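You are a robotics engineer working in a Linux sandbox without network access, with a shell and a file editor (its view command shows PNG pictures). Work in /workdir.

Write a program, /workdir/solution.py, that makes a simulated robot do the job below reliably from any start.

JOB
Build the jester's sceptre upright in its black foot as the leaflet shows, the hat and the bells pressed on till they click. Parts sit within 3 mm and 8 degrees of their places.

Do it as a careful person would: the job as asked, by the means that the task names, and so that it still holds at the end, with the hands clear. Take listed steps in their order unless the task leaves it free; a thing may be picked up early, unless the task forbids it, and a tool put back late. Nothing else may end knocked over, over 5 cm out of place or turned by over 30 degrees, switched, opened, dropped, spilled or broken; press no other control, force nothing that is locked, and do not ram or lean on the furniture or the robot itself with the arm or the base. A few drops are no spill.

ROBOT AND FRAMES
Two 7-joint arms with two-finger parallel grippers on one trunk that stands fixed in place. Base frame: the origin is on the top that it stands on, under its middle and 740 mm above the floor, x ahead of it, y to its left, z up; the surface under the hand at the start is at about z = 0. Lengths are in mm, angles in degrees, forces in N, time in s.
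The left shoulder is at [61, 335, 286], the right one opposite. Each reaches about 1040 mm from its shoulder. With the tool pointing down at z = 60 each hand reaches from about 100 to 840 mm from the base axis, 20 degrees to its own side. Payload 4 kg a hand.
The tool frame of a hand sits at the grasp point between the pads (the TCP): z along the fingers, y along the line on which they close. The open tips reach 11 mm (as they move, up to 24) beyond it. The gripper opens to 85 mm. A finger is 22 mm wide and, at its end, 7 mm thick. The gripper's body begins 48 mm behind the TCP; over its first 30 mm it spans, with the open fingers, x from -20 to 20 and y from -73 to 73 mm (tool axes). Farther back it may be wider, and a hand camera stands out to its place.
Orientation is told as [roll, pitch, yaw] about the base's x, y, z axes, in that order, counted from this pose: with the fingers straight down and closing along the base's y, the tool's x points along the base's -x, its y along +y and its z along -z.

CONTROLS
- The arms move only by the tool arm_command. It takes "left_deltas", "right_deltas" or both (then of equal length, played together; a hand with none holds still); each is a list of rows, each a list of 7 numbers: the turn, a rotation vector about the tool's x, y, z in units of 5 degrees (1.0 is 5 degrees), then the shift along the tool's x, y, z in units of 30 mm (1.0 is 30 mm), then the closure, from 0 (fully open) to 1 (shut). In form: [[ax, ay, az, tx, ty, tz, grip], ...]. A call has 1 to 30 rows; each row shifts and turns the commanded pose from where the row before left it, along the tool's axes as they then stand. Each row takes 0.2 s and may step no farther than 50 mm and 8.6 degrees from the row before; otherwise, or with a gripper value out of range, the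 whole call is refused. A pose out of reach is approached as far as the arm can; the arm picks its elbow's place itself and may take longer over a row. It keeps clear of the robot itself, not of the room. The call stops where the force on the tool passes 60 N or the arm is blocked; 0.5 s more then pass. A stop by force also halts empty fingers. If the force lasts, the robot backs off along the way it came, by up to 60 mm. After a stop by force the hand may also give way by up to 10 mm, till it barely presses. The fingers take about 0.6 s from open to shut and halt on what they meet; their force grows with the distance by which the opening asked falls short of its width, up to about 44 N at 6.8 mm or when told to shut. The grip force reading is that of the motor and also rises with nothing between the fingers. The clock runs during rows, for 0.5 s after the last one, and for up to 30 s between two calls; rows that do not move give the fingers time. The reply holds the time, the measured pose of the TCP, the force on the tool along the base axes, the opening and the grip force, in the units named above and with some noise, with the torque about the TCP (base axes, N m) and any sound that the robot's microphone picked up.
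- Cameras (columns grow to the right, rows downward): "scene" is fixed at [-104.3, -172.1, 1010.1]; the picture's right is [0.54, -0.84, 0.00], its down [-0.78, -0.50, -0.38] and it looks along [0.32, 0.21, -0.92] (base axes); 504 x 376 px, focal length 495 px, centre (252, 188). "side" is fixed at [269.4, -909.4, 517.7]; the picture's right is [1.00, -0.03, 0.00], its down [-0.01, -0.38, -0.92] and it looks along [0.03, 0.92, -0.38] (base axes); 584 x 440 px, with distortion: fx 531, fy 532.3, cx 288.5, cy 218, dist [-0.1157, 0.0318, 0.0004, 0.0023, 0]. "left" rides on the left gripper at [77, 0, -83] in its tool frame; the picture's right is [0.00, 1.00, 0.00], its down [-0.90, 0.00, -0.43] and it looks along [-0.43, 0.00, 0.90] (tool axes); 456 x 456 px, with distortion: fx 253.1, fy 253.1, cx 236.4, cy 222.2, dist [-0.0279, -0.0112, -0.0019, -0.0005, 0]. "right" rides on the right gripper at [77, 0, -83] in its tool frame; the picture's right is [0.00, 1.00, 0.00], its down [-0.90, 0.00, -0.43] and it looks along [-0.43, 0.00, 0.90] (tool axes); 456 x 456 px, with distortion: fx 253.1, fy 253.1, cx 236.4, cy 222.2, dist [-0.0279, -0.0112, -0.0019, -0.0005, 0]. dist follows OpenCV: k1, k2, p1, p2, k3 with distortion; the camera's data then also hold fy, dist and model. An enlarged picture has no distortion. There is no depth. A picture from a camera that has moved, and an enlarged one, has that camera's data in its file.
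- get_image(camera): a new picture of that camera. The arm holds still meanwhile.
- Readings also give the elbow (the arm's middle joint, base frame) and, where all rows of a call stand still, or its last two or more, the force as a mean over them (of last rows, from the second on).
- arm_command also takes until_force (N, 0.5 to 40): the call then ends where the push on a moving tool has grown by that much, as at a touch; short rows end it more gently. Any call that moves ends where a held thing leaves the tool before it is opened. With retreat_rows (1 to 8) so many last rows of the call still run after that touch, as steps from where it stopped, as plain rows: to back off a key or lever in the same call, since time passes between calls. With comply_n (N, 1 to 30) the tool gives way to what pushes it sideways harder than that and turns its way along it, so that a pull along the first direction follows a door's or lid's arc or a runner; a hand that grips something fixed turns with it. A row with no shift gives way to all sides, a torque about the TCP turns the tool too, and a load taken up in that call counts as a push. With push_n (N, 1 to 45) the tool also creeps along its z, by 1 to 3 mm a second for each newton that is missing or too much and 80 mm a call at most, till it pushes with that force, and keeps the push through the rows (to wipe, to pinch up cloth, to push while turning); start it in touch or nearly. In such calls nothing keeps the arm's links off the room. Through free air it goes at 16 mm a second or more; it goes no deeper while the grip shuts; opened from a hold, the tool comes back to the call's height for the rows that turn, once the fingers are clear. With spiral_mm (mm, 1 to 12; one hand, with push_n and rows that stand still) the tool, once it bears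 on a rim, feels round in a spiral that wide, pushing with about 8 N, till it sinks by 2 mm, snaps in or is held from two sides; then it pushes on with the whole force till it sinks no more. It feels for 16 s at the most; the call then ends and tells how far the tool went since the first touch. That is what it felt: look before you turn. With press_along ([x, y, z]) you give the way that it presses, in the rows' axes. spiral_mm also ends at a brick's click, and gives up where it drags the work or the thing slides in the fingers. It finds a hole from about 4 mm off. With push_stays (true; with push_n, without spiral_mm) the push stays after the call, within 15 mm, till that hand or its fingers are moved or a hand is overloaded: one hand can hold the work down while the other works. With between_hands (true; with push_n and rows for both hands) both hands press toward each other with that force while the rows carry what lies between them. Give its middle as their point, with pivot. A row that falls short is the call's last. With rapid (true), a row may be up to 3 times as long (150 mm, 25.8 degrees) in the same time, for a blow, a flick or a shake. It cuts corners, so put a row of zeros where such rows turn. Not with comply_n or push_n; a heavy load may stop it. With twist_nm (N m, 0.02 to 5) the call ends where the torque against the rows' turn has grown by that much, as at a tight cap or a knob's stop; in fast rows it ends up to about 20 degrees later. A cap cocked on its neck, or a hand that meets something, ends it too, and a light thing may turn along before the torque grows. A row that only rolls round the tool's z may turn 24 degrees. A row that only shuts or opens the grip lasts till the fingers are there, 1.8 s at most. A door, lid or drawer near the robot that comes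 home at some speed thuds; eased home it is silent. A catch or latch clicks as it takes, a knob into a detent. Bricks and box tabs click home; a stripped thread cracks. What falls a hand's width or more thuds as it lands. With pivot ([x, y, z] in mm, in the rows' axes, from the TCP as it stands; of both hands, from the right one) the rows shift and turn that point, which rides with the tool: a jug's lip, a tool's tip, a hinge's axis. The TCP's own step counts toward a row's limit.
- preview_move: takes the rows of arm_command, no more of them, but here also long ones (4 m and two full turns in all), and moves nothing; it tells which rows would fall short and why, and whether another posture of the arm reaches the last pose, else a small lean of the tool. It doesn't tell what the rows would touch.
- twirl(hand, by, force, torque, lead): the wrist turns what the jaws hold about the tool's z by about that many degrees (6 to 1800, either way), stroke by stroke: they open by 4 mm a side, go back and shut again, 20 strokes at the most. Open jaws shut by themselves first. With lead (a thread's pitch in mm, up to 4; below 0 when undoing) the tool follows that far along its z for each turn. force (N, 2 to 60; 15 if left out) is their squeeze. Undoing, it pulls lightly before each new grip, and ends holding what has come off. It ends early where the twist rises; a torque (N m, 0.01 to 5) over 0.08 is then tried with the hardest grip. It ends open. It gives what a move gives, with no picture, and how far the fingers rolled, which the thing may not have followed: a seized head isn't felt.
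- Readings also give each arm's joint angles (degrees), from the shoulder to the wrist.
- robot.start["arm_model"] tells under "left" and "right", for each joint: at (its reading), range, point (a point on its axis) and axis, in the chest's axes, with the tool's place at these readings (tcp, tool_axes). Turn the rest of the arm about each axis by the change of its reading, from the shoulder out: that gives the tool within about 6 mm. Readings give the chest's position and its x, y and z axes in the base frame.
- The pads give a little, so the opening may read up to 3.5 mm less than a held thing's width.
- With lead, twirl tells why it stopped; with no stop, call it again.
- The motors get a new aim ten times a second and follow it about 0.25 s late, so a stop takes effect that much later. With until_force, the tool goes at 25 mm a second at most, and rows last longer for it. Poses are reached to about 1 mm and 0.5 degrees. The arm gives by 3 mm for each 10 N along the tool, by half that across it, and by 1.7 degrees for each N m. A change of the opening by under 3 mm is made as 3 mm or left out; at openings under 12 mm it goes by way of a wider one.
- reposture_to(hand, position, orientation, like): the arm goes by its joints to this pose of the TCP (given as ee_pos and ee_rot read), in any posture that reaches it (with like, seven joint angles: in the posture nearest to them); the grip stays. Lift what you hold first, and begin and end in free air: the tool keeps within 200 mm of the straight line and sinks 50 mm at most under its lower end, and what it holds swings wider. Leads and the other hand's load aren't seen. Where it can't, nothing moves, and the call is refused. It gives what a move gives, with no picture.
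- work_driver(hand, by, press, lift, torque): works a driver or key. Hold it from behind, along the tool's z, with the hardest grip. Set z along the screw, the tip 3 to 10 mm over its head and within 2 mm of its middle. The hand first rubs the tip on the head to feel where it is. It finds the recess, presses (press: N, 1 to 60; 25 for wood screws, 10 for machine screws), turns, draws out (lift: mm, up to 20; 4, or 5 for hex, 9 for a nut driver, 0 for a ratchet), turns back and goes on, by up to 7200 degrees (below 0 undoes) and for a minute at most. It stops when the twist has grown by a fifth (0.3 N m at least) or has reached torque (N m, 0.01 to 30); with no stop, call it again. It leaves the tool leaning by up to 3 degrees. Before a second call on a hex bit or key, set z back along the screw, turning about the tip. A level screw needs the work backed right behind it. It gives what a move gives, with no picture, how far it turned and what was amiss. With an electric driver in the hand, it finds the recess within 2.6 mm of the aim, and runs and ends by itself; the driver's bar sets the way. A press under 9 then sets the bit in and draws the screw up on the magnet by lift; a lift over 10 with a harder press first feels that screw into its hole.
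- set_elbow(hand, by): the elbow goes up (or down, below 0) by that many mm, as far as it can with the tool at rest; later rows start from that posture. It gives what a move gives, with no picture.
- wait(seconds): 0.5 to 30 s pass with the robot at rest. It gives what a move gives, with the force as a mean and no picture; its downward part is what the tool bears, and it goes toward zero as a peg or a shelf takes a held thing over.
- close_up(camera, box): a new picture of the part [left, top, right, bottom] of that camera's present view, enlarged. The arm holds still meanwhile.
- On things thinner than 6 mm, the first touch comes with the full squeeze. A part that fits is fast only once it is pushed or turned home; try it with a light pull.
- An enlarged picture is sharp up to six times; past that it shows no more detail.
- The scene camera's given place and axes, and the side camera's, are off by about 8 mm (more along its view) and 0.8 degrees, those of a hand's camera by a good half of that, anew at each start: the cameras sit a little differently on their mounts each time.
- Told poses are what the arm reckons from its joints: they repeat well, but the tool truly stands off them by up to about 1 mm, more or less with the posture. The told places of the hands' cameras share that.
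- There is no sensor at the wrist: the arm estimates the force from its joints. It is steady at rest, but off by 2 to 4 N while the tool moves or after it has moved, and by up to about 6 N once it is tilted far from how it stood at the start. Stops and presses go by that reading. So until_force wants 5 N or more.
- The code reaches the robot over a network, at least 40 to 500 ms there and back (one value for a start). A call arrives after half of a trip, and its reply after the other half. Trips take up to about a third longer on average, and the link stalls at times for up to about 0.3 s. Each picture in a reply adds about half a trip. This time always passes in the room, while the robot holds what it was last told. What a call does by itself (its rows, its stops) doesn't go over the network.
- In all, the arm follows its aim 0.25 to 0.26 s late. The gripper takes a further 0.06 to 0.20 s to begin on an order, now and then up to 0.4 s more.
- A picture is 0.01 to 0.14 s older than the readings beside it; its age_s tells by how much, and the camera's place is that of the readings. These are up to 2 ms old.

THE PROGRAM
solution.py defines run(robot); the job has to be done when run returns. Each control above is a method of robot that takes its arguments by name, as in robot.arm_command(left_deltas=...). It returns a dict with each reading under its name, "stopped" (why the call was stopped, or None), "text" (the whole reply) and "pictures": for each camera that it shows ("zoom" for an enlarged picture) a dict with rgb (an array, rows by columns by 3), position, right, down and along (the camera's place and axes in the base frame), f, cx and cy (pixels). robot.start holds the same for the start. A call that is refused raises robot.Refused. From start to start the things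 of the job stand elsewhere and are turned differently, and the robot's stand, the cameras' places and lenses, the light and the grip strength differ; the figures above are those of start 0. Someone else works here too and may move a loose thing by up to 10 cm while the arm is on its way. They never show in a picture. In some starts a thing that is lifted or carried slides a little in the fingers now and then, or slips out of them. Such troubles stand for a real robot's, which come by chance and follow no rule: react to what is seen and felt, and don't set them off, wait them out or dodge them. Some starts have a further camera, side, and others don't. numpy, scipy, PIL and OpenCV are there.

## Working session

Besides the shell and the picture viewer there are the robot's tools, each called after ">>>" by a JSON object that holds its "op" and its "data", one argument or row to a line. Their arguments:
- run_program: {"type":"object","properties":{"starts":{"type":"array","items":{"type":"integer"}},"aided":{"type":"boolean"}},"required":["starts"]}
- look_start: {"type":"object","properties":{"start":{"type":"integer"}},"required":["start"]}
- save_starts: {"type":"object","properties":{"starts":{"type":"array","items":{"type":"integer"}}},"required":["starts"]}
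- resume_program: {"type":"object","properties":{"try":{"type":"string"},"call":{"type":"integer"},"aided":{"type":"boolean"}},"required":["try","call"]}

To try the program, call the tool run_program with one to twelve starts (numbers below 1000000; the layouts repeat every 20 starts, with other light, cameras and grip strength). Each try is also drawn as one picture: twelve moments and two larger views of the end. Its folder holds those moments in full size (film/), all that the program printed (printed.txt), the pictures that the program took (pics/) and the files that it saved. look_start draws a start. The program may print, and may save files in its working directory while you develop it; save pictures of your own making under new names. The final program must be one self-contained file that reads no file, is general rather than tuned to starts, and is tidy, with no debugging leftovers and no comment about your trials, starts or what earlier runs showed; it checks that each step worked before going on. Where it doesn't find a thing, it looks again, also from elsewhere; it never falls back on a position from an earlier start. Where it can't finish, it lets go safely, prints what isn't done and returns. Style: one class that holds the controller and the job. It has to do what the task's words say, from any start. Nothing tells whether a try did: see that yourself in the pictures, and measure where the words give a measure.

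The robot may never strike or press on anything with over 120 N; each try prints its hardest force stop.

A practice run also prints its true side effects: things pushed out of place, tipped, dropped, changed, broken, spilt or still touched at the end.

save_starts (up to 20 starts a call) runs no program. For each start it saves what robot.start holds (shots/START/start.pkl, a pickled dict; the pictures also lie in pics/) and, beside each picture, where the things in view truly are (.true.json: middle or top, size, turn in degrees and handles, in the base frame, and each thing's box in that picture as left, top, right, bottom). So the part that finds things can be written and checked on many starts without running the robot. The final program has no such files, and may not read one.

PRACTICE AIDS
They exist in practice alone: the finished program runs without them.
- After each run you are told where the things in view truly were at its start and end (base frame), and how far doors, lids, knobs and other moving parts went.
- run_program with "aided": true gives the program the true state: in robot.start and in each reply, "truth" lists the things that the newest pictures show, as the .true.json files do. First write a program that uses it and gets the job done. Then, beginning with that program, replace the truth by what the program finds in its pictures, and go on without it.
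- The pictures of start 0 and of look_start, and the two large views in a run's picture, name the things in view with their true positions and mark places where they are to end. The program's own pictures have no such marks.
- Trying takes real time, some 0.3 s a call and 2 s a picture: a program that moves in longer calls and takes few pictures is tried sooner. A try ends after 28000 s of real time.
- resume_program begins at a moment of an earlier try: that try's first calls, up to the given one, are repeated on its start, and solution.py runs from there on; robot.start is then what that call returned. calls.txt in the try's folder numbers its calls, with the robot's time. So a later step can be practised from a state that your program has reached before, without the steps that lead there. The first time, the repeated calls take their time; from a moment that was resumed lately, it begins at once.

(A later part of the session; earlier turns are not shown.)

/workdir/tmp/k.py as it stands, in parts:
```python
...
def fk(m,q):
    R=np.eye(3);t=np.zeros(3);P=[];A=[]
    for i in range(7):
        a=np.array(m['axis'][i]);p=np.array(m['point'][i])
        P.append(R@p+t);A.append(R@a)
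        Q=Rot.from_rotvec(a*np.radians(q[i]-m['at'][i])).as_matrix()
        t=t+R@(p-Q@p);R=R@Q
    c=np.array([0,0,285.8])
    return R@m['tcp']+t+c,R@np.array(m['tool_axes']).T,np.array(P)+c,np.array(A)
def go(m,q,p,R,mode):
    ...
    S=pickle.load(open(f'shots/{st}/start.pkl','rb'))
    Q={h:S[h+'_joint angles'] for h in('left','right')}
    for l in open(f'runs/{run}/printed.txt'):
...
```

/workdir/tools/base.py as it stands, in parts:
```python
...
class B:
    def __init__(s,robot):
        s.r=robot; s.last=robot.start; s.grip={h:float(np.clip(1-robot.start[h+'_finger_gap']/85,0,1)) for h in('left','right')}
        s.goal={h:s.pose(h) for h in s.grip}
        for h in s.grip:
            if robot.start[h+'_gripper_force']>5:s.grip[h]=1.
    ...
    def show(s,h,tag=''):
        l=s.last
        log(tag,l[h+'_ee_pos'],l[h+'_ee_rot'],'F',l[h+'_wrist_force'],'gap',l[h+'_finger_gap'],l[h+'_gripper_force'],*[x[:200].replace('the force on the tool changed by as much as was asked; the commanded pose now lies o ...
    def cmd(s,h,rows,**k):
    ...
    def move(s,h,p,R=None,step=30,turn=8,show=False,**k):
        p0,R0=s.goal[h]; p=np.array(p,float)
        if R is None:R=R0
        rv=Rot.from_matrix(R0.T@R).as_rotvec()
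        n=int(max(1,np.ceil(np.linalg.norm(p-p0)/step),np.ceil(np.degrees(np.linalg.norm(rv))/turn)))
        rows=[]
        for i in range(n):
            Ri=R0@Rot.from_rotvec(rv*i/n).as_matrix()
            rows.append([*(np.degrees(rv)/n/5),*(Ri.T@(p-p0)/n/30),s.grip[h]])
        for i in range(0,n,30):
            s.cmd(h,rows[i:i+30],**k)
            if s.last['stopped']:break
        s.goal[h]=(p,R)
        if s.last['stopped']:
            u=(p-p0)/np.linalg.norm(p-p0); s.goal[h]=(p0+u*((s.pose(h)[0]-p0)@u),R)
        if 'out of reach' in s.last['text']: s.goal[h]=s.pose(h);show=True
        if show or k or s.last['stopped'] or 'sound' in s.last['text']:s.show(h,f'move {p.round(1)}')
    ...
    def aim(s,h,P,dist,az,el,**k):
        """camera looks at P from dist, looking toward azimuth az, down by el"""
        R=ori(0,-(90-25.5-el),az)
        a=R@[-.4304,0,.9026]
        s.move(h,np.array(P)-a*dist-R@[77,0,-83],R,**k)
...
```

```bash
cd /workdir; mkdir -p src; cat > src/a_head.py <<'E'
"""Builds the jester's sceptre in its foot.

Lengths are in mm and angles in degrees. Poses are 4 x 4 matrices in the base
frame. A part's frame sits at the middle of its underside with z along its hole
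and is unturned when the part stands as the leaflet shows it: the face toward
the robot, the purple horn to the left.
"""
from types import SimpleNamespace

import cv2
import numpy as np
from scipy import ndimage
from scipy.spatial.transform import Rotation

HANDS = ("left", "right")
BEADS = ("green bead", "yellow bead", "red bead")
RUFFS = ("lilac ruff", "pink ruff")
BELLS = ("bell 1", "bell 2", "bell 3")
UP = np.array([0.0, 0.0, 1.0])
DOWN = np.diag([-1.0, 1.0, -1.0, 1.0])

BOARD_TOP = 11.0
BOARD_HALF = np.array([120.0, 290.0])
OPEN = 85.0
TRAVEL_HEIGHT = 325.0


def frame(position=(0, 0, 0), turn=(0, 0, 0)):
    """The pose with this position and rotation vector."""
    pose = np.eye(4)
    pose[:3, :3] = cv2.Rodrigues(np.radians(np.asarray(turn, float)))[0]
    pose[:3, 3] = position
    return pose


def upright(position=(0, 0, 0), yaw=0.0):
    return frame(position, (0, 0, yaw))


def moved(pose, shift):
    return frame(shift) @ pose


def turned(pose, turn, pivot):
    return frame(pivot, turn) @ moved(pose, -np.asarray(pivot))


def inverse(pose):
    return np.linalg.inv(pose)


def apply(pose, points):
    return np.asarray(points, float) @ pose[:3, :3].T + pose[:3, 3]


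def turn_of(pose):
    return Rotation.from_matrix(pose[..., :3, :3]).as_rotvec(degrees=True)


def length(vectors):
    return np.linalg.norm(vectors, axis=-1)


def unit(vectors):
    return vectors / np.maximum(length(vectors), 1e-9)[..., None]


def wrap(angle, period=360.0):
    return (angle + period / 2) % period - period / 2


def heading(angle):
    """Level unit vectors at these bearings."""
    angle = np.radians(angle)
    return np.stack([np.cos(angle), np.sin(angle), np.zeros_like(angle)], -1)


def bearing(vector):
    return np.degrees(np.arctan2(vector[..., 1], vector[..., 0]))


def swing_to(axis):
    """The shortest turn that takes the vertical to this axis."""
    angle = np.degrees(np.arctan2(length(axis[:2]), axis[2]))
    return heading(bearing(axis) + 90) * angle


def tilt_of(pose):
    return length(swing_to(pose[:3, 2]))


def yaw_of(pose):
    return bearing((frame(turn=-swing_to(pose[:3, 2])) @ pose)[:3, 0])


def finger_reach(gap):
    """How far the fingertips stand beyond the TCP at this opening."""
    return np.interp(gap, [0, 26, 44, 58, 72, OPEN], [24.7, 24.6, 22.9, 20.4, 16.4, 11.5])


def gripper_boxes(gap):
    """Boxes round the fingers, the body and the cameras: (low, high) in the tool frame."""
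    tip, side = finger_reach(gap), gap / 2
    finger = [[(-11, side, tip - 7), (11, side + 7.5, tip)],
              [(-11, side, tip - 38), (11, side + 16, tip - 7)],
              [(-19, side, tip - 60), (19, side + 31, tip - 36)],
              [(-20, side, -90), (20, max(66, side + 31), tip - 58)]]
    mirrored = [[(a[0], -b[1], a[2]), (b[0], -a[1], b[2])] for a, b in finger]
    body = [[(-20, -45, -78), (20, 45, -48)], [(-42, -42, -300), (42, 42, -78)],
            [(40, -20, -130), (107, 20, -75)], [(0, -46, -168), (85, 46, -135)]]
    return np.array(finger + mirrored + body, float)


E
cat > src/c_motion.py <<'E'
    # ---- Readings and plain moves ----

    def tool(self, hand):
        """The measured pose of the TCP."""
        turn = Rotation.from_euler("xyz", self.reply[hand + "_ee_rot"], degrees=True)
        return frame(self.reply[hand + "_ee_pos"], turn.as_rotvec(degrees=True)) @ DOWN

    def gap(self, hand):
        return self.reply[hand + "_finger_gap"]

    def force(self, hand):
        return np.array(self.reply[hand + "_wrist_force"])

    def joints(self, hand):
        return np.array(self.reply[hand + "_joint angles"])

    def note(self, reply):
        """Keeps a reply's readings and counts the clicks that it reports."""
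        self.reply = reply
        for line in reply["text"].splitlines():
            if line.startswith("heard") and ("snap" in line or "click" in line):
                self.clicks += 1

    def rows(self, hand, poses):
        steps = [inverse(a) @ b for a, b in zip([self.aim[hand], *poses], poses)]
        return [[*map(float, turn_of(step) / 5), *map(float, step[:3, 3] / 30), self.closure[hand]]
                for step in steps]

    def play(self, hand, poses, **options):
        """Takes the tool through closely spaced poses; False if it was stopped on the way."""
        for first in range(0, len(poses), 30):
            batch = poses[first:first + 30]
            self.note(self.robot.arm_command(**{hand + "_deltas": self.rows(hand, batch)}, **options))
            stopped = bool(self.reply["stopped"]) or "out of reach" in self.reply["text"]
            miss = inverse(batch[-1]) @ self.tool(hand)
            astray = length(miss[:3, 3]) > 1.8 or length(turn_of(miss)) > 0.9
            self.aim[hand] = self.tool(hand) if stopped or astray else batch[-1]
            if stopped:
                return False
        return True

    def slide(self, hand, goal, step=15.0, **options):
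        """Moves straight to a pose; False if it was stopped on the way."""
        start = self.aim[hand]
        change = inverse(start) @ goal
        shift, turn = change[:3, 3], turn_of(change)
        count = int(max(length(shift) / step, length(turn) / 6)) + 1
        poses = [start @ frame(shift * share, turn * share) for share in np.arange(1, count + 1) / count]
        return self.play(hand, poses + [goal], **options)

    def settle(self, hand, goal, within=0.35):
        """Works the measured pose close to the goal against the joints' friction."""
        for _ in range(6):
            now = self.tool(hand)
            shift, turn = goal[:3, 3] - now[:3, 3], turn_of(goal @ inverse(now))
            point = self.held.grasp[:3, 3] if self.holds(hand) else (0, 0, 20)
            miss = (apply(goal, point) - apply(now, point)) * (1, 1, 0.5)
            if length(miss) < within and length(turn) < 0.6:
                break
            turn = turn * 0.6 * (length(turn) > 0.3)
            shift = apply(goal, point) - apply(turned(now, turn, now[:3, 3]), point)
            self.slide(hand, moved(turned(self.aim[hand], turn, now[:3, 3]), 0.7 * shift))
        self.aim[hand] = goal

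    def set_jaws(self, hand, gap):
        closure = float(np.clip(1 - gap / OPEN, 0, 1))
        if abs(closure - self.closure[hand]) > 0.005:
            self.closure[hand] = closure
            self.play(hand, [self.aim[hand]] * 2)

    def holds(self, hand):
        return self.held is not None and self.held.hand == hand

    # ---- What the arms can reach and what they would touch ----

    def kinematics(self, hand, angles):
        """Tool poses, joint places and joint axes for rows of joint angles."""
        model = self.arms[hand]
        chain = np.tile(frame(self.reply["chest position"]), (len(angles), 1, 1))
        places, axes = [], []
        for point, axis, zero, angle in zip(model["point"], model["axis"], model["at"], angles.T):
            places.append(chain[:, :3, :3] @ point + chain[:, :3, 3])
            axes.append(chain[:, :3, :3] @ axis)
            link = np.tile(np.eye(4), (len(angles), 1, 1))
            link[:, :3, :3] = Rotation.from_rotvec(np.outer(angle - zero, axis), degrees=True).as_matrix()
            link[:, :3, 3] = point - link[:, :3, :3] @ point
            chain = chain @ link
        tool = frame(model["tcp"])
        tool[:3, :3] = np.transpose(model["tool_axes"])
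        return chain @ tool, np.stack(places, 1), np.stack(axes, 1)

    def stand(self, hand):
        """Where the arm's first axis meets the table."""
        return np.array(self.arms[hand]["point"][0]) * (1, 1, 0)

    def to_polar(self, hand, pose):
        """A tool pose as radius and bearing from the arm's stand, height, swing and yaw."""
        offset, flipped = pose[:3, 3] - self.stand(hand), pose @ DOWN
        return np.array([length(offset[:2]), bearing(offset), offset[2],
                         *swing_to(flipped[:3, 2])[:2], yaw_of(flipped)])

    def from_polar(self, hand, polar):
        poses = np.tile(np.eye(4), (len(polar), 1, 1))
        swing = Rotation.from_rotvec(polar[:, 3:] * (1, 1, 0), degrees=True)
        poses[:, :3, :3] = (swing * Rotation.from_rotvec(polar[:, 3:] * UP, degrees=True)).as_matrix()
        poses[:, :3, 3] = self.stand(hand) + polar[:, :1] * heading(polar[:, 1]) + polar[:, 2:3] * UP
        return poses @ DOWN

    def rehearse(self, hand, angles, paths):
        """Follows polar paths with the least joint motion, as the arm does.

        Gives each path's strain (0 is easy, over 100 is out of reach) and its joint places.
        """
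        angles = np.tile(angles, (len(paths), 1))
        low, high = np.transpose(self.arms[hand]["range"])
        comfort = np.array([30, 20, 30, 8, 30, 20, 35])
        strain, trace = np.zeros(len(paths)), []
        for polar in np.swapaxes(paths, 0, 1):
            goal = self.from_polar(hand, polar)
            for _ in range(3):
                pose, places, axes = self.kinematics(hand, angles)
                miss = np.c_[(goal - pose)[:, :3, 3] / 300, np.radians(turn_of(goal @ inverse(pose)))]
                moves = np.concatenate([np.cross(axes, pose[:, None, :3, 3] - places) / 300, axes], 2)
                weights = np.linalg.solve(np.swapaxes(moves, 1, 2) @ moves + 1e-3 * np.eye(6), miss[..., None])
                angles = angles + np.clip(np.degrees(moves @ weights)[..., 0], -25, 25)
            room = np.minimum(angles - low, high - angles)
            now = 60 * np.sum(np.maximum(1 - room / comfort, 0) ** 2, 1)
            now += 60 * np.maximum(1 - np.abs(angles[:, 5]) / 20, 0) + np.maximum(35 - angles[:, 3], 0)
            strain = np.maximum(strain, now * min(len(trace) / 4, 1) ** 2
                                + 1000 * ((length(miss) > 0.02) | (room.min(1) < -0.5)))
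            trace.append(places)
        return (strain + now) / 2, np.stack(trace, 1)

    def strain(self, hand, poses):
        """How hard each pose is to reach from the arm's usual posture, its links' room counted."""
        start = self.to_polar(hand, self.kinematics(hand, self.ready[hand][None])[0][0])
        goals = np.array([self.to_polar(hand, pose) for pose in poses])
        goals[:, 5] = start[5] + wrap(goals[:, 5] - start[5])
        other_way = goals.copy()
        other_way[:, 5] -= 360 * np.sign(goals[:, 5] - start[5])
        shares = np.linspace(0, 1, 13)[1:, None]
        paths = start + shares * (np.r_[goals, other_way] - start)[:, None]
        strain, places = self.rehearse(hand, self.ready[hand], paths)
        strain += 4 * np.maximum(30 - self.link_room(places[:, -1], self.obstacles(hand)), 0)
        return strain.reshape(2, -1).min(0)

    def obstacles(self, hand, ignore=()):
        """Balls (x, y, z, radius) round the parts, the camera pole and the other arm."""
        balls = [[(10, 0, 50, 65), (20, 0, 95, 55)], np.linspace((10, 0, 120, 35), (-120, 0, 600, 35), 14)]
        for name, pose in self.places.items():
            if name not in ignore and not (self.held and self.held.name == name):
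                balls.append(self.balls(name, pose))
        other = HANDS[hand == "left"]
        tool, places, _ = self.kinematics(other, self.joints(other)[None])
        corners = [self.stand(other), *places[0, [1, 3, 5]], apply(tool[0], (0, 0, -50))]
        for a, b in zip(corners, corners[1:]):
            balls.append(np.linspace([*a, 55], [*b, 55], 10))
        balls.append(np.linspace([*self.stand(hand), 50], [*self.stand(hand) + 300 * UP, 55], 8))
        return np.concatenate(balls)

    def balls(self, name, pose):
        balls = self.shapes[name].balls
        return np.c_[apply(pose, balls[:, :3]), balls[:, 3]]

    def surroundings_room(self, points):
        """Distance from the leaflet leaning behind the board and from what stands beside it."""
        x, y, z = np.moveaxis(points - self.board, -1, 0)
        behind = np.minimum((BOARD_HALF[0] + 20 + 0.67 * z - x) * 0.83, BOARD_HALF[0] + 235 - x)
        beside = np.maximum(BOARD_HALF[1] + 40 - np.abs(y), z - np.where(x > 90, 115, 50))
        return np.minimum(behind, beside)

    def link_room(self, places, balls):
        """Free room round the forearm and wrist, for rows of joint places."""
        points = np.concatenate([np.linspace(places[:, 3], places[:, 5], 8, axis=1),
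                                 np.linspace(places[:, 5], places[:, 6], 5, axis=1)], 1)
        room = (length(points[:, :, None] - balls[:, :3]) - balls[:, 3]).min(2)
        return np.minimum(room, np.minimum(self.surroundings_room(points), points[..., 2])).min(1) - 48

    def hand_room(self, pose, gap, balls):
        """Free room round the gripper; its bulky parts count as 4 mm larger."""
        boxes = gripper_boxes(gap)
        local = apply(inverse(pose), balls[:, :3])[:, None]
        outside = np.maximum(boxes[:, 0] - local, local - boxes[:, 1])
        room = length(np.maximum(outside, 0)) + np.minimum(outside.max(2), 0) - balls[:, 3:]
        picks = np.indices((2, 2, 2)).reshape(3, -1).T
        corners = apply(pose, boxes[:, picks, np.arange(3)])
        bulky = boxes[:, 1, 0] > 11
        return min((room - 4 * bulky).min(), self.surroundings_room(corners).min(),
                   corners[bulky, :, 2].min() - BOARD_TOP)

    def load_room(self, pose, balls):
        """Free room round the part that the tool carries."""
        load = self.balls(self.held.name, pose @ self.held.grasp)[:, None]
        return (length(load[..., :3] - balls[:, :3]) - load[..., 3] - balls[:, 3]).min()

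    # ---- Moves through free air ----

    def routes(self, hand, goal):
        """Polar paths to a pose: direct or over the top, turning either way round."""
        start, end = self.to_polar(hand, self.aim[hand]), self.to_polar(hand, goal)
        near = start[5] + wrap(end[5] - start[5])
        routes = []
        for end[5] in (near, near - 360 * np.sign(near - start[5])):
            routes.append([start, end.copy()])
            for height in (0, 170, TRAVEL_HEIGHT, TRAVEL_HEIGHT + 60):
                first, last = start.copy(), end.copy()
                first[2] = last[2] = max(height, start[2], end[2])
                reach = np.sqrt(max(705 ** 2 - (first[2] + 25) ** 2, 400 ** 2))
                first[0], last[0] = min(first[0], reach), min(last[0], reach)
                routes.append([start, first, last, end.copy()])
                for middle in (np.r_[first[:3], last[3:]], np.r_[last[:3], first[3:]],
                               np.r_[last[:3], 0, 0, last[5]], np.r_[first[:3], 0, 0, first[5]]):
                    routes.append([start, first, middle, last, end.copy()])
        return [self.pace(route) for route in routes]

    @staticmethod
    def pace(corners):
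        """Splits a polar route into rows that start and end gently."""
        path = []
        for a, b in zip(corners, corners[1:]):
            change = b - a
            way = length(change[:3] * (1, np.radians(max(a[0], b[0])), 1))
            rows = max(way / 42, (length(change[3:5]) + abs(change[5])) / 8)
            if rows > 1e-3:
                speeds = np.r_[0.4, np.ones(int(np.ceil(max(rows - 0.8, 0)))), 0.4]
                path.extend(a + np.outer(np.cumsum(speeds) / speeds.sum(), change))
        return np.array(path + [corners[-1]])

    def find_route(self, hand, goal):
        """The shortest easy route that keeps clear of everything, as poses; None if there is none."""
        paths = self.routes(hand, goal)
        coarse = np.array([path[np.linspace(0, len(path) - 1, 30).round().astype(int)] for path in paths])
        strain, places = self.rehearse(hand, self.joints(hand), coarse)
        balls, gap = self.obstacles(hand), self.gap(hand)

        def room(pose):
            free = self.hand_room(pose, gap, balls)
            return min(free, self.load_room(pose, balls)) if self.holds(hand) else free

        ends = [(pose[:3, 3], room(pose) - 1.5) for pose in (self.aim[hand], goal)]

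        def clear(pose):
            return room(pose) >= min(14, *(free + 0.03 * length(pose[:2, 3] - end[:2]) for end, free in ends))

        for index in np.argsort(strain + [len(path) for path in paths], kind="stable"):
            if strain[index] > 100 or self.link_room(places[index, 2:], balls).min() < 5:
                continue
            path = np.r_[[self.to_polar(hand, self.aim[hand])], paths[index]]
            poses = list(self.from_polar(hand, path[1:]))
            if all(map(clear, [*poses, *self.from_polar(hand, (path[1:] + path[:-1]) / 2)])):
                rows = self.rows(hand, list(self.from_polar(hand, coarse[index])))
                if strain[index] < 2 or "short" not in self.robot.preview_move(**{hand + "_deltas": rows})["text"]:
                    return poses
        return None

    def travel(self, hand, goal):
        """Takes the tool to a pose in free air, the other arm out of the way."""
        other = HANDS[hand == "left"]
        if self.at_work == other:
            self.park(other)
        self.at_work = hand
        poses = self.find_route(hand, goal)
        if poses is None:
            self.park(hand)
            self.at_work = hand
            poses = self.find_route(hand, goal)
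        if poses is None:
            raise RuntimeError(f"the {hand} hand finds no clear way")
        if not self.play(hand, poses):
            raise RuntimeError(f"the {hand} hand was stopped on its way")

    def park(self, hand):
        """Swings the arm out to its own side and restores its usual posture there."""
        side = 1 if hand == "left" else -1
        position = self.stand(hand) + 370 * heading(55.0 * side) + (TRAVEL_HEIGHT + 30) * UP
        yaw = yaw_of(self.aim[hand] @ DOWN) - bearing(self.aim[hand][:3, 3] - self.stand(hand))
        for turn in (np.clip(yaw % 360, 70, 290), 180, 90, 270):
            goal = upright(position, 55 * side + turn) @ DOWN
            poses = self.find_route(hand, goal)
            if poses is not None:
                break
        if poses is None or not self.play(hand, poses):
            raise RuntimeError(f"the {hand} hand cannot draw back")
        self.at_work = None
        posture = np.array([-55.0 * side, 10, 0, 90, 0, 80, 180 - turn])
        if np.abs(self.joints(hand) - posture).max() > 30:
            self.note(self.robot.reposture_to(hand=hand, position=position.tolist(), like=posture.tolist(),
                                              orientation=[0.0, 0.0, float(wrap(55 * side + turn))]))
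            self.aim[hand] = self.tool(hand)

E
cat > tmp/k2.py <<'E'
exec(open('src/a_head.py').read())
import pickle
for s in range(0,20,3):
    S=pickle.load(open(f'shots/{s}/start.pkl','rb'))
    for h in HANDS:
        c=S['pictures'][h];C=frame(c['position']);C[:3,:3]=np.array([c['right'],c['down'],c['along']]).T
        T=frame(S[h+'_ee_pos'],Rotation.from_euler('xyz',S[h+'_ee_rot'],degrees=True).as_rotvec(degrees=True))@DOWN
        N=inverse(T)@C
        print(s,h,N[:3,3].round(1),N[:3,2].round(3),c['f'],c.get('fy'),c['cx'],c['cy'],c.get('dist'),c['rgb'].shape,S[h+'_joint angles'])
    c=S['pictures']['scene'];print('   ',c['f'],c['rgb'].shape,c.get('dist'))
E
python3 tmp/k2.py; cat runs/007_start6/pics/193_zoom.json; cat runs/007_start6/pics/244_zoom.json
```

```text
0 left [ 77.2  -1.8 -83.2] [-0.43   0.002  0.903] 253.1 253.1 236.4 222.2 [-0.0279 -0.0112 -0.0019 -0.0005  0.    ] (456, 456, 3) [6.2, 21.7, -29.4, 92.4, 11.2, 68.9, 142.0]
0 right [ 76.9  -0.5 -83.3] [-0.431  0.001  0.903] 253.1 253.1 236.4 222.2 [-0.0279 -0.0112 -0.0019 -0.0005  0.    ] (456, 456, 3) [31.6, 28.8, 65.5, 85.4, -26.2, 82.5, -145.4]
    494.8 (376, 504, 3) None
3 left [ 76.   -0.8 -83.1] [-0.43   0.     0.903] 253.1 253.1 236.4 222.2 [-0.0279 -0.0112 -0.0019 -0.0005  0.    ] (456, 456, 3) [0.3, 18.7, -37.0, 80.8, 11.2, 84.1, 143.0]
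3 right [ 76.4   0.2 -83.5] [-0.428  0.     0.904] 253.1 253.1 236.4 222.2 [-0.0279 -0.0112 -0.0019 -0.0005  0.    ] (456, 456, 3) [-9.8, 20.6, -44.6, 97.0, 15.4, 68.8, 141.4]
    502.1 (376, 504, 3) None
6 left [ 78.1  -0.3 -83.1] [-0.43  -0.     0.903] 253.1 253.1 236.4 222.2 [-0.0279 -0.0112 -0.0019 -0.0005  0.    ] (456, 456, 3) [0.9, 20.1, -34.7, 91.1, 11.8, 72.5, 142.5]
6 right [ 77.   -0.1 -83.6] [-0.429  0.     0.903] 253.1 253.1 236.4 222.2 [-0.0279 -0.0112 -0.0019 -0.0005  0.    ] (456, 456, 3) [-21.3, 18.3, -59.1, 84.7, 15.7, 85.6, 142.2]
    516.5 (376, 504, 3) None
9 left [ 77.7   0.8 -83.3] [-0.433  0.002  0.901] 253.1 253.1 236.4 222.2 [-0.0279 -0.0112 -0.0019 -0.0005  0.    ] (456, 456, 3) [47.0, 30.8, 12.8, 54.9, -6.5, 94.9, 143.5]
9 right [ 77.3   0.3 -83.7] [-0.432  0.001  0.902] 253.1 253.1 236.4 222.2 [-0.0279 -0.0112 -0.0019 -0.0005  0.    ] (456, 456, 3) [109.1, -36.1, 74.5, 96.9, 34.6, 93.4, 144.1]
    453.3 (376, 504, 3) None
12 left [ 76.5  -1.6 -83.5] [-0.43  -0.     0.903] 253.1 253.1 236.4 222.2 [-0.0279 -0.0112 -0.0019 -0.0005  0.    ] (456, 456, 3) [25.5, 13.6, -18.7, 83.6, 4.4, 83.7, 136.0]
12 right [ 76.4  -0.5 -83.9] [-0.429 -0.001  0.903] 253.1 253.1 236.4 222.2 [-0.0279 -0.0112 -0.0019 -0.0005  0.    ] (456, 456, 3) [110.2, -32.6, 65.0, 102.9, 29.3, 91.9, 131.9]
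    427.1 (376, 504, 3) None
15 left [ 76.4  -1.1 -83. ] [-0.43   0.001  0.903] 253.1 253.1 236.4 222.2 [-0.0279 -0.0112 -0.0019 -0.0005  0.    ] (456, 456, 3) [52.4, 35.5, 19.6, 47.5, -11.3, 98.4, 142.1]
15 right [ 76.6  -0.3 -83.5] [-0.43   0.     0.903] 253.1 253.1 236.4 222.2 [-0.0279 -0.0112 -0.0019 -0.0005  0.    ] (456, 456, 3) [20.6, 21.6, 57.0, 79.8, -18.0, 88.1, -145.0]
    456.9 (376, 504, 3) None
18 left [ 76.7  -1.4 -82.9] [-0.431 -0.001  0.902] 253.1 253.1 236.4 222.2 [-0.0279 -0.0112 -0.0019 -0.0005  0.    ] (456, 456, 3) [27.8, 43.0, -19.3, 48.8, 13.0, 89.8, 137.7]
18 right [ 76.3  -0.3 -83.8] [-0.431 -0.001  0.902] 253.1 253.1 236.4 222.2 [-0.0279 -0.0112 -0.0019 -0.0005  0.    ] (456, 456, 3) [16.4, 12.2, 49.1, 96.9, -9.5, 75.3, -145.4]
    417.2 (376, 504, 3) None
{"position": [337.8, -8.8, 382.7], "right": [1.0, -0.0, -0.0001], "down": [0.0001, -0.9029, 0.4299], "along": [-0.0001, -0.4299, -0.9029], "f": 1418.6, "cx": 266.7, "cy": 538.1, "age_s": 0.027}{"position": [208.7, -72.2, 120.5], "right": [1.0, 0.0011, 0.0031], "down": [-0.0004, -0.902, 0.4317], "along": [0.0034, -0.4317, -0.902], "f": 1411.9, "cx": 266.5, "cy": -88.1, "age_s": 0.044}
```

```bash
cd /workdir; cat > src/b_shapes.py <<'E'
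def ring(z, radius, y=0.0):
    """Points and tangents along a level circle."""
    angles = np.linspace(0, 360, int(np.clip(7 * radius, 24, 110)), endpoint=False)
    return np.c_[radius * heading(angles) + (0, y, z), heading(angles + 90)]


def border(corners, z, count=10):
    """Points and tangents along a level polygon."""
    corners = np.c_[corners, np.full(len(corners), z)]
    sides = np.roll(corners, -1, 0) - corners
    return np.concatenate([np.c_[corners + share * sides, unit(sides)] for share in np.linspace(0.12, 0.88, count)])


def star(outer, inner):
    return (np.tile([outer, inner], 8)[:, None] * heading(np.arange(16) * 22.5))[:, :2]


def square(side):
    return np.array([(1, 1), (-1, 1), (-1, -1), (1, -1)]) * side / 2


def column(low, high, radius, top_radius=None, y=0.0):
    return np.array([0, y, low]), np.array([0, y, high]), radius, top_radius or radius


def ball_ring(count, radius, z, size):
    return [(*(radius * heading(angle) + z * UP), size) for angle in np.arange(count) * 360 / count]


def shape(middle, size, balls, edges, cones=(), globes=(), prisms=(), width=None):
    """A part as cones, cut globes and prisms with its sharp edges, and balls that enclose it."""
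    return SimpleNamespace(middle=middle * UP, size=size, width=width, balls=np.array(balls, float),
                           edges=np.concatenate(edges), cones=cones, globes=globes, prisms=prisms)


def ruff_shape(outer, inner):
    corners = star(outer, inner)
    return shape(3.5, 2 * outer, ball_ring(8, outer - 5, 3.5, 5) + ball_ring(6, inner - 7, 3.5, 7),
                 [border(corners, 7), border(corners, 0), ring(7, 4.6)],
                 prisms=[(corners, 0, 7)], width=2 * outer)


def hat_shape():
    cones = [column(0, 18, 18), column(18, 30, 8, 6.5), column(30, 39, 6.5, 4.2)]
    edges = [ring(0, 18), ring(18, 18), ring(0, 3.4)]
    balls = ball_ring(8, 10, 9, 9) + [(0, 0, 28, 8)]
    for _, y, top in PEGS:
        cones += [column(top - 12, top - 6, 5, y=y), column(top - 6, top - 1, 2, y=y)]
        edges += [ring(top - 6, 5, y), ring(top - 6, 2, y)]
        balls.append((0, y, top - 7, 7))
    for side in (-1, 1):
        spine = np.array(HORN) * (side, 1, 1)
        cones += [(np.r_[0, a[:2]], np.r_[0, b[:2]], a[2], b[2]) for a, b in zip(spine, spine[1:])]
        balls += [(0, 17 * side, 25, 8), (0, 29 * side, 31, 7)]
    return shape(20, 96, balls, edges, cones, width=36)


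PEGS = np.array([(0, 0, 50.0), (0, 40, 46.0), (0, -40, 46.0)])
HORN = [(6, 17, 8), (22, 29, 6.3), (40, 35, 3.8)]
STICK_LENGTH = 204.0
FOOT_HEIGHT = 30.0
SOCKET_FLOOR = 10.0
SEATS = {"green bead": 90.0, "yellow bead": 106.0, "red bead": 122.0, "lilac ruff": 137.5,
         "pink ruff": 144.5, "head": 151.5, "hat": 189.5}
SHAPES = {
    "foot": shape(25, 104, ball_ring(24, 44, 8, 9) + ball_ring(12, 28, 12, 10) + [(0, 0, 14, 20)],
                  [border(square(11), 30, 16), ring(30, 18), ring(12, 52), ring(0, 52)],
                  [column(0, 12, 52), column(12, 22, 52, 22), column(22, 30, 21, 18)]),
    "stand": shape(12, 50, ball_ring(8, 13, 12, 14), [border(square(36), 24)]),
    "stick": shape(102, 204, np.r_[np.linspace((0, 0, 7, 8), (0, 0, 85, 12), 10),
                                   np.linspace((0, 0, 95, 5), (0, 0, 200, 5), 16)],
                   [border(square(10), 1), ring(20, 9), ring(90, 11), ring(85, 11), ring(90, 4)],
                   [column(20, 85, 9), column(85, 90, 11), column(90, 189, 4), column(189, 203, 3)],
                   prisms=[(square(10), 1, 20)], width=8),
    "tip": shape(196, 20, [(0, 0, 200, 5)], [ring(189, 4), ring(202.5, 3), ring(204, 2)],
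                 [column(170, 189, 4), column(189, 202.5, 3), column(202.5, 204, 3, 2)]),
    "lilac ruff": ruff_shape(29, 18.5),
    "pink ruff": ruff_shape(23, 14.7),
    "head": shape(19, 44, [(0, 0, 19, 22)], [ring(38, 4.6), ring(0, 4.6)], globes=[(19, 22, 0, 38)], width=44),
    "hat": hat_shape(),
    **dict.fromkeys(BEADS, shape(8, 26, [(0, 0, 8, 13)], [ring(z, r) for z in (0, 16) for r in (4.6, 10.2)],
                                 globes=[(8, 13, 0, 16)], width=26)),
    **dict.fromkeys(BELLS, shape(7, 17, [(0, 0, 7, 8.5)], [ring(0, 4.8), ring(5.5, 8.4), ring(6.5, 8.5)],
                                 globes=[(7, 8.5, 0, 16)], width=17)),
}


def is_inside(part, points):
    """Which points, in the part's frame, lie within its body."""
    inside, z = np.zeros(points.shape[:-1], bool), points[..., 2]
    for a, b, first, last in part.cones:
        along, height = (points - a) @ unit(b - a), length(b - a)
        aside = length(points - a - along[..., None] * unit(b - a))
        inside |= (along > 0.05) & (along < height - 0.05) & (aside < first + (last - first) * along / height - 0.1)
    for middle, radius, low, high in part.globes:
        inside |= (length(points - middle * UP) < radius - 0.05) & (z > low + 0.05) & (z < high - 0.05)
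    for corners, low, high in part.prisms:
        sector = ((bearing(points) - bearing(corners[0])) // (360 / len(corners))).astype(int) % len(corners)
        side, offset = (np.roll(corners, -1, 0) - corners)[sector], points[..., :2] - corners[sector]
        depth = (side[..., 0] * offset[..., 1] - side[..., 1] * offset[..., 0]) / length(side)
        inside |= (depth > 0.1) & (z > low + 0.05) & (z < high - 0.05)
    return inside


def outline(part, eye):
    """Points and tangents of the edges and contours seen from this place, in the part's frame."""
    lines = [part.edges]
    for a, b, first, last in part.cones:
        axis = unit(b - a)
        aside = eye - a - (eye - a) @ axis * axis
        facing = (first + (last - first) * (eye - a) @ axis / length(b - a)) / max(length(aside), 1e-6)
        for side in (-1, 1) if abs(facing) < 0.97 else ():
            out = facing * unit(aside) + side * np.sqrt(1 - facing ** 2) * np.cross(axis, unit(aside))
            start, run = a + first * out, b - a + (last - first) * out
            count = int(np.clip(length(np.cross(run, unit(eye - a))), 1, 20))
            shares = (np.arange(count) + 0.5) / count
            lines.append(np.c_[start + np.outer(shares, run), np.tile(unit(run), (count, 1))])
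    for middle, radius, low, high in part.globes:
        sight = eye - middle * UP
        forward = radius ** 2 / length(sight)
        circle, facing = ring(forward, np.sqrt(radius ** 2 - forward ** 2)), frame(middle * UP, swing_to(sight))
        circle = np.c_[apply(facing, circle[:, :3]), circle[:, 3:] @ facing[:3, :3].T]
        lines.append(circle[(circle[:, 2] > low) & (circle[:, 2] < high)])
    lines = np.concatenate(lines)
    steps = np.r_[0.7, 1.5, np.arange(2.5, part.size, 2.0)]
    rays = lines[:, None, :3] + steps[:, None] * unit(eye - lines[:, :3])[:, None]
    return lines[~is_inside(part, rays).any(1)]


class SceptreBuilder:
    """Drives both arms and their cameras through the leaflet's steps."""

    def __init__(self, robot):
        self.robot = robot
        self.reply = robot.start
        self.arms = robot.start["arm_model"]
        self.aim = {hand: self.tool(hand) for hand in HANDS}
        self.closure = dict.fromkeys(HANDS, 0.0)
        self.ready = {hand: np.array([turn, 15, 0, 95, 0, 70, 0.0]) for hand, turn in zip(HANDS, (40, 40))}
        self.cameras = {name: self.view(name, robot.start["pictures"][name], np.eye(4))
                        for name in (*HANDS, "scene")}
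        self.mount = {hand: inverse(self.tool(hand)) @ self.cameras[hand].pose for hand in HANDS}
        self.correction = {name: np.eye(4) for name in self.cameras}
        self.board = None
        self.places = {}
        self.built = []
        self.held = None
        self.at_work = None
        self.clicks = 0

E
sed -i 's/self.shapes\[name\]/SHAPES[name]/' src/c_motion.py
python3 - <<'E'
import pickle
S=pickle.load(open('/workdir/shots/9/start.pkl','rb'));print(S['arm_model']['right']['axis'],S['arm_model']['right']['at'],S['arm_model']['right']['point'])
E
```

```text
[[0.0, 0.0, 1.0], [-0.9447, -0.328, 0.0], [-0.193, 0.556, -0.8085], [-0.5077, 0.6485, 0.5672], [-0.8102, -0.5832, -0.0585], [-0.5842, 0.8116, 0.0003], [0.0007, 0.0002, 1.0]] [109.15, -36.05, 74.52, 96.93, 34.61, 93.39, 144.1] [[60.0, -330.0, -128.3], [65.1, -328.2, 0.0], [111.7, -443.1, 170.1], [149.1, -556.0, 343.8], [314.7, -430.3, 359.6], [400.4, -368.3, 365.8], [400.2, -368.2, 198.4]]
```

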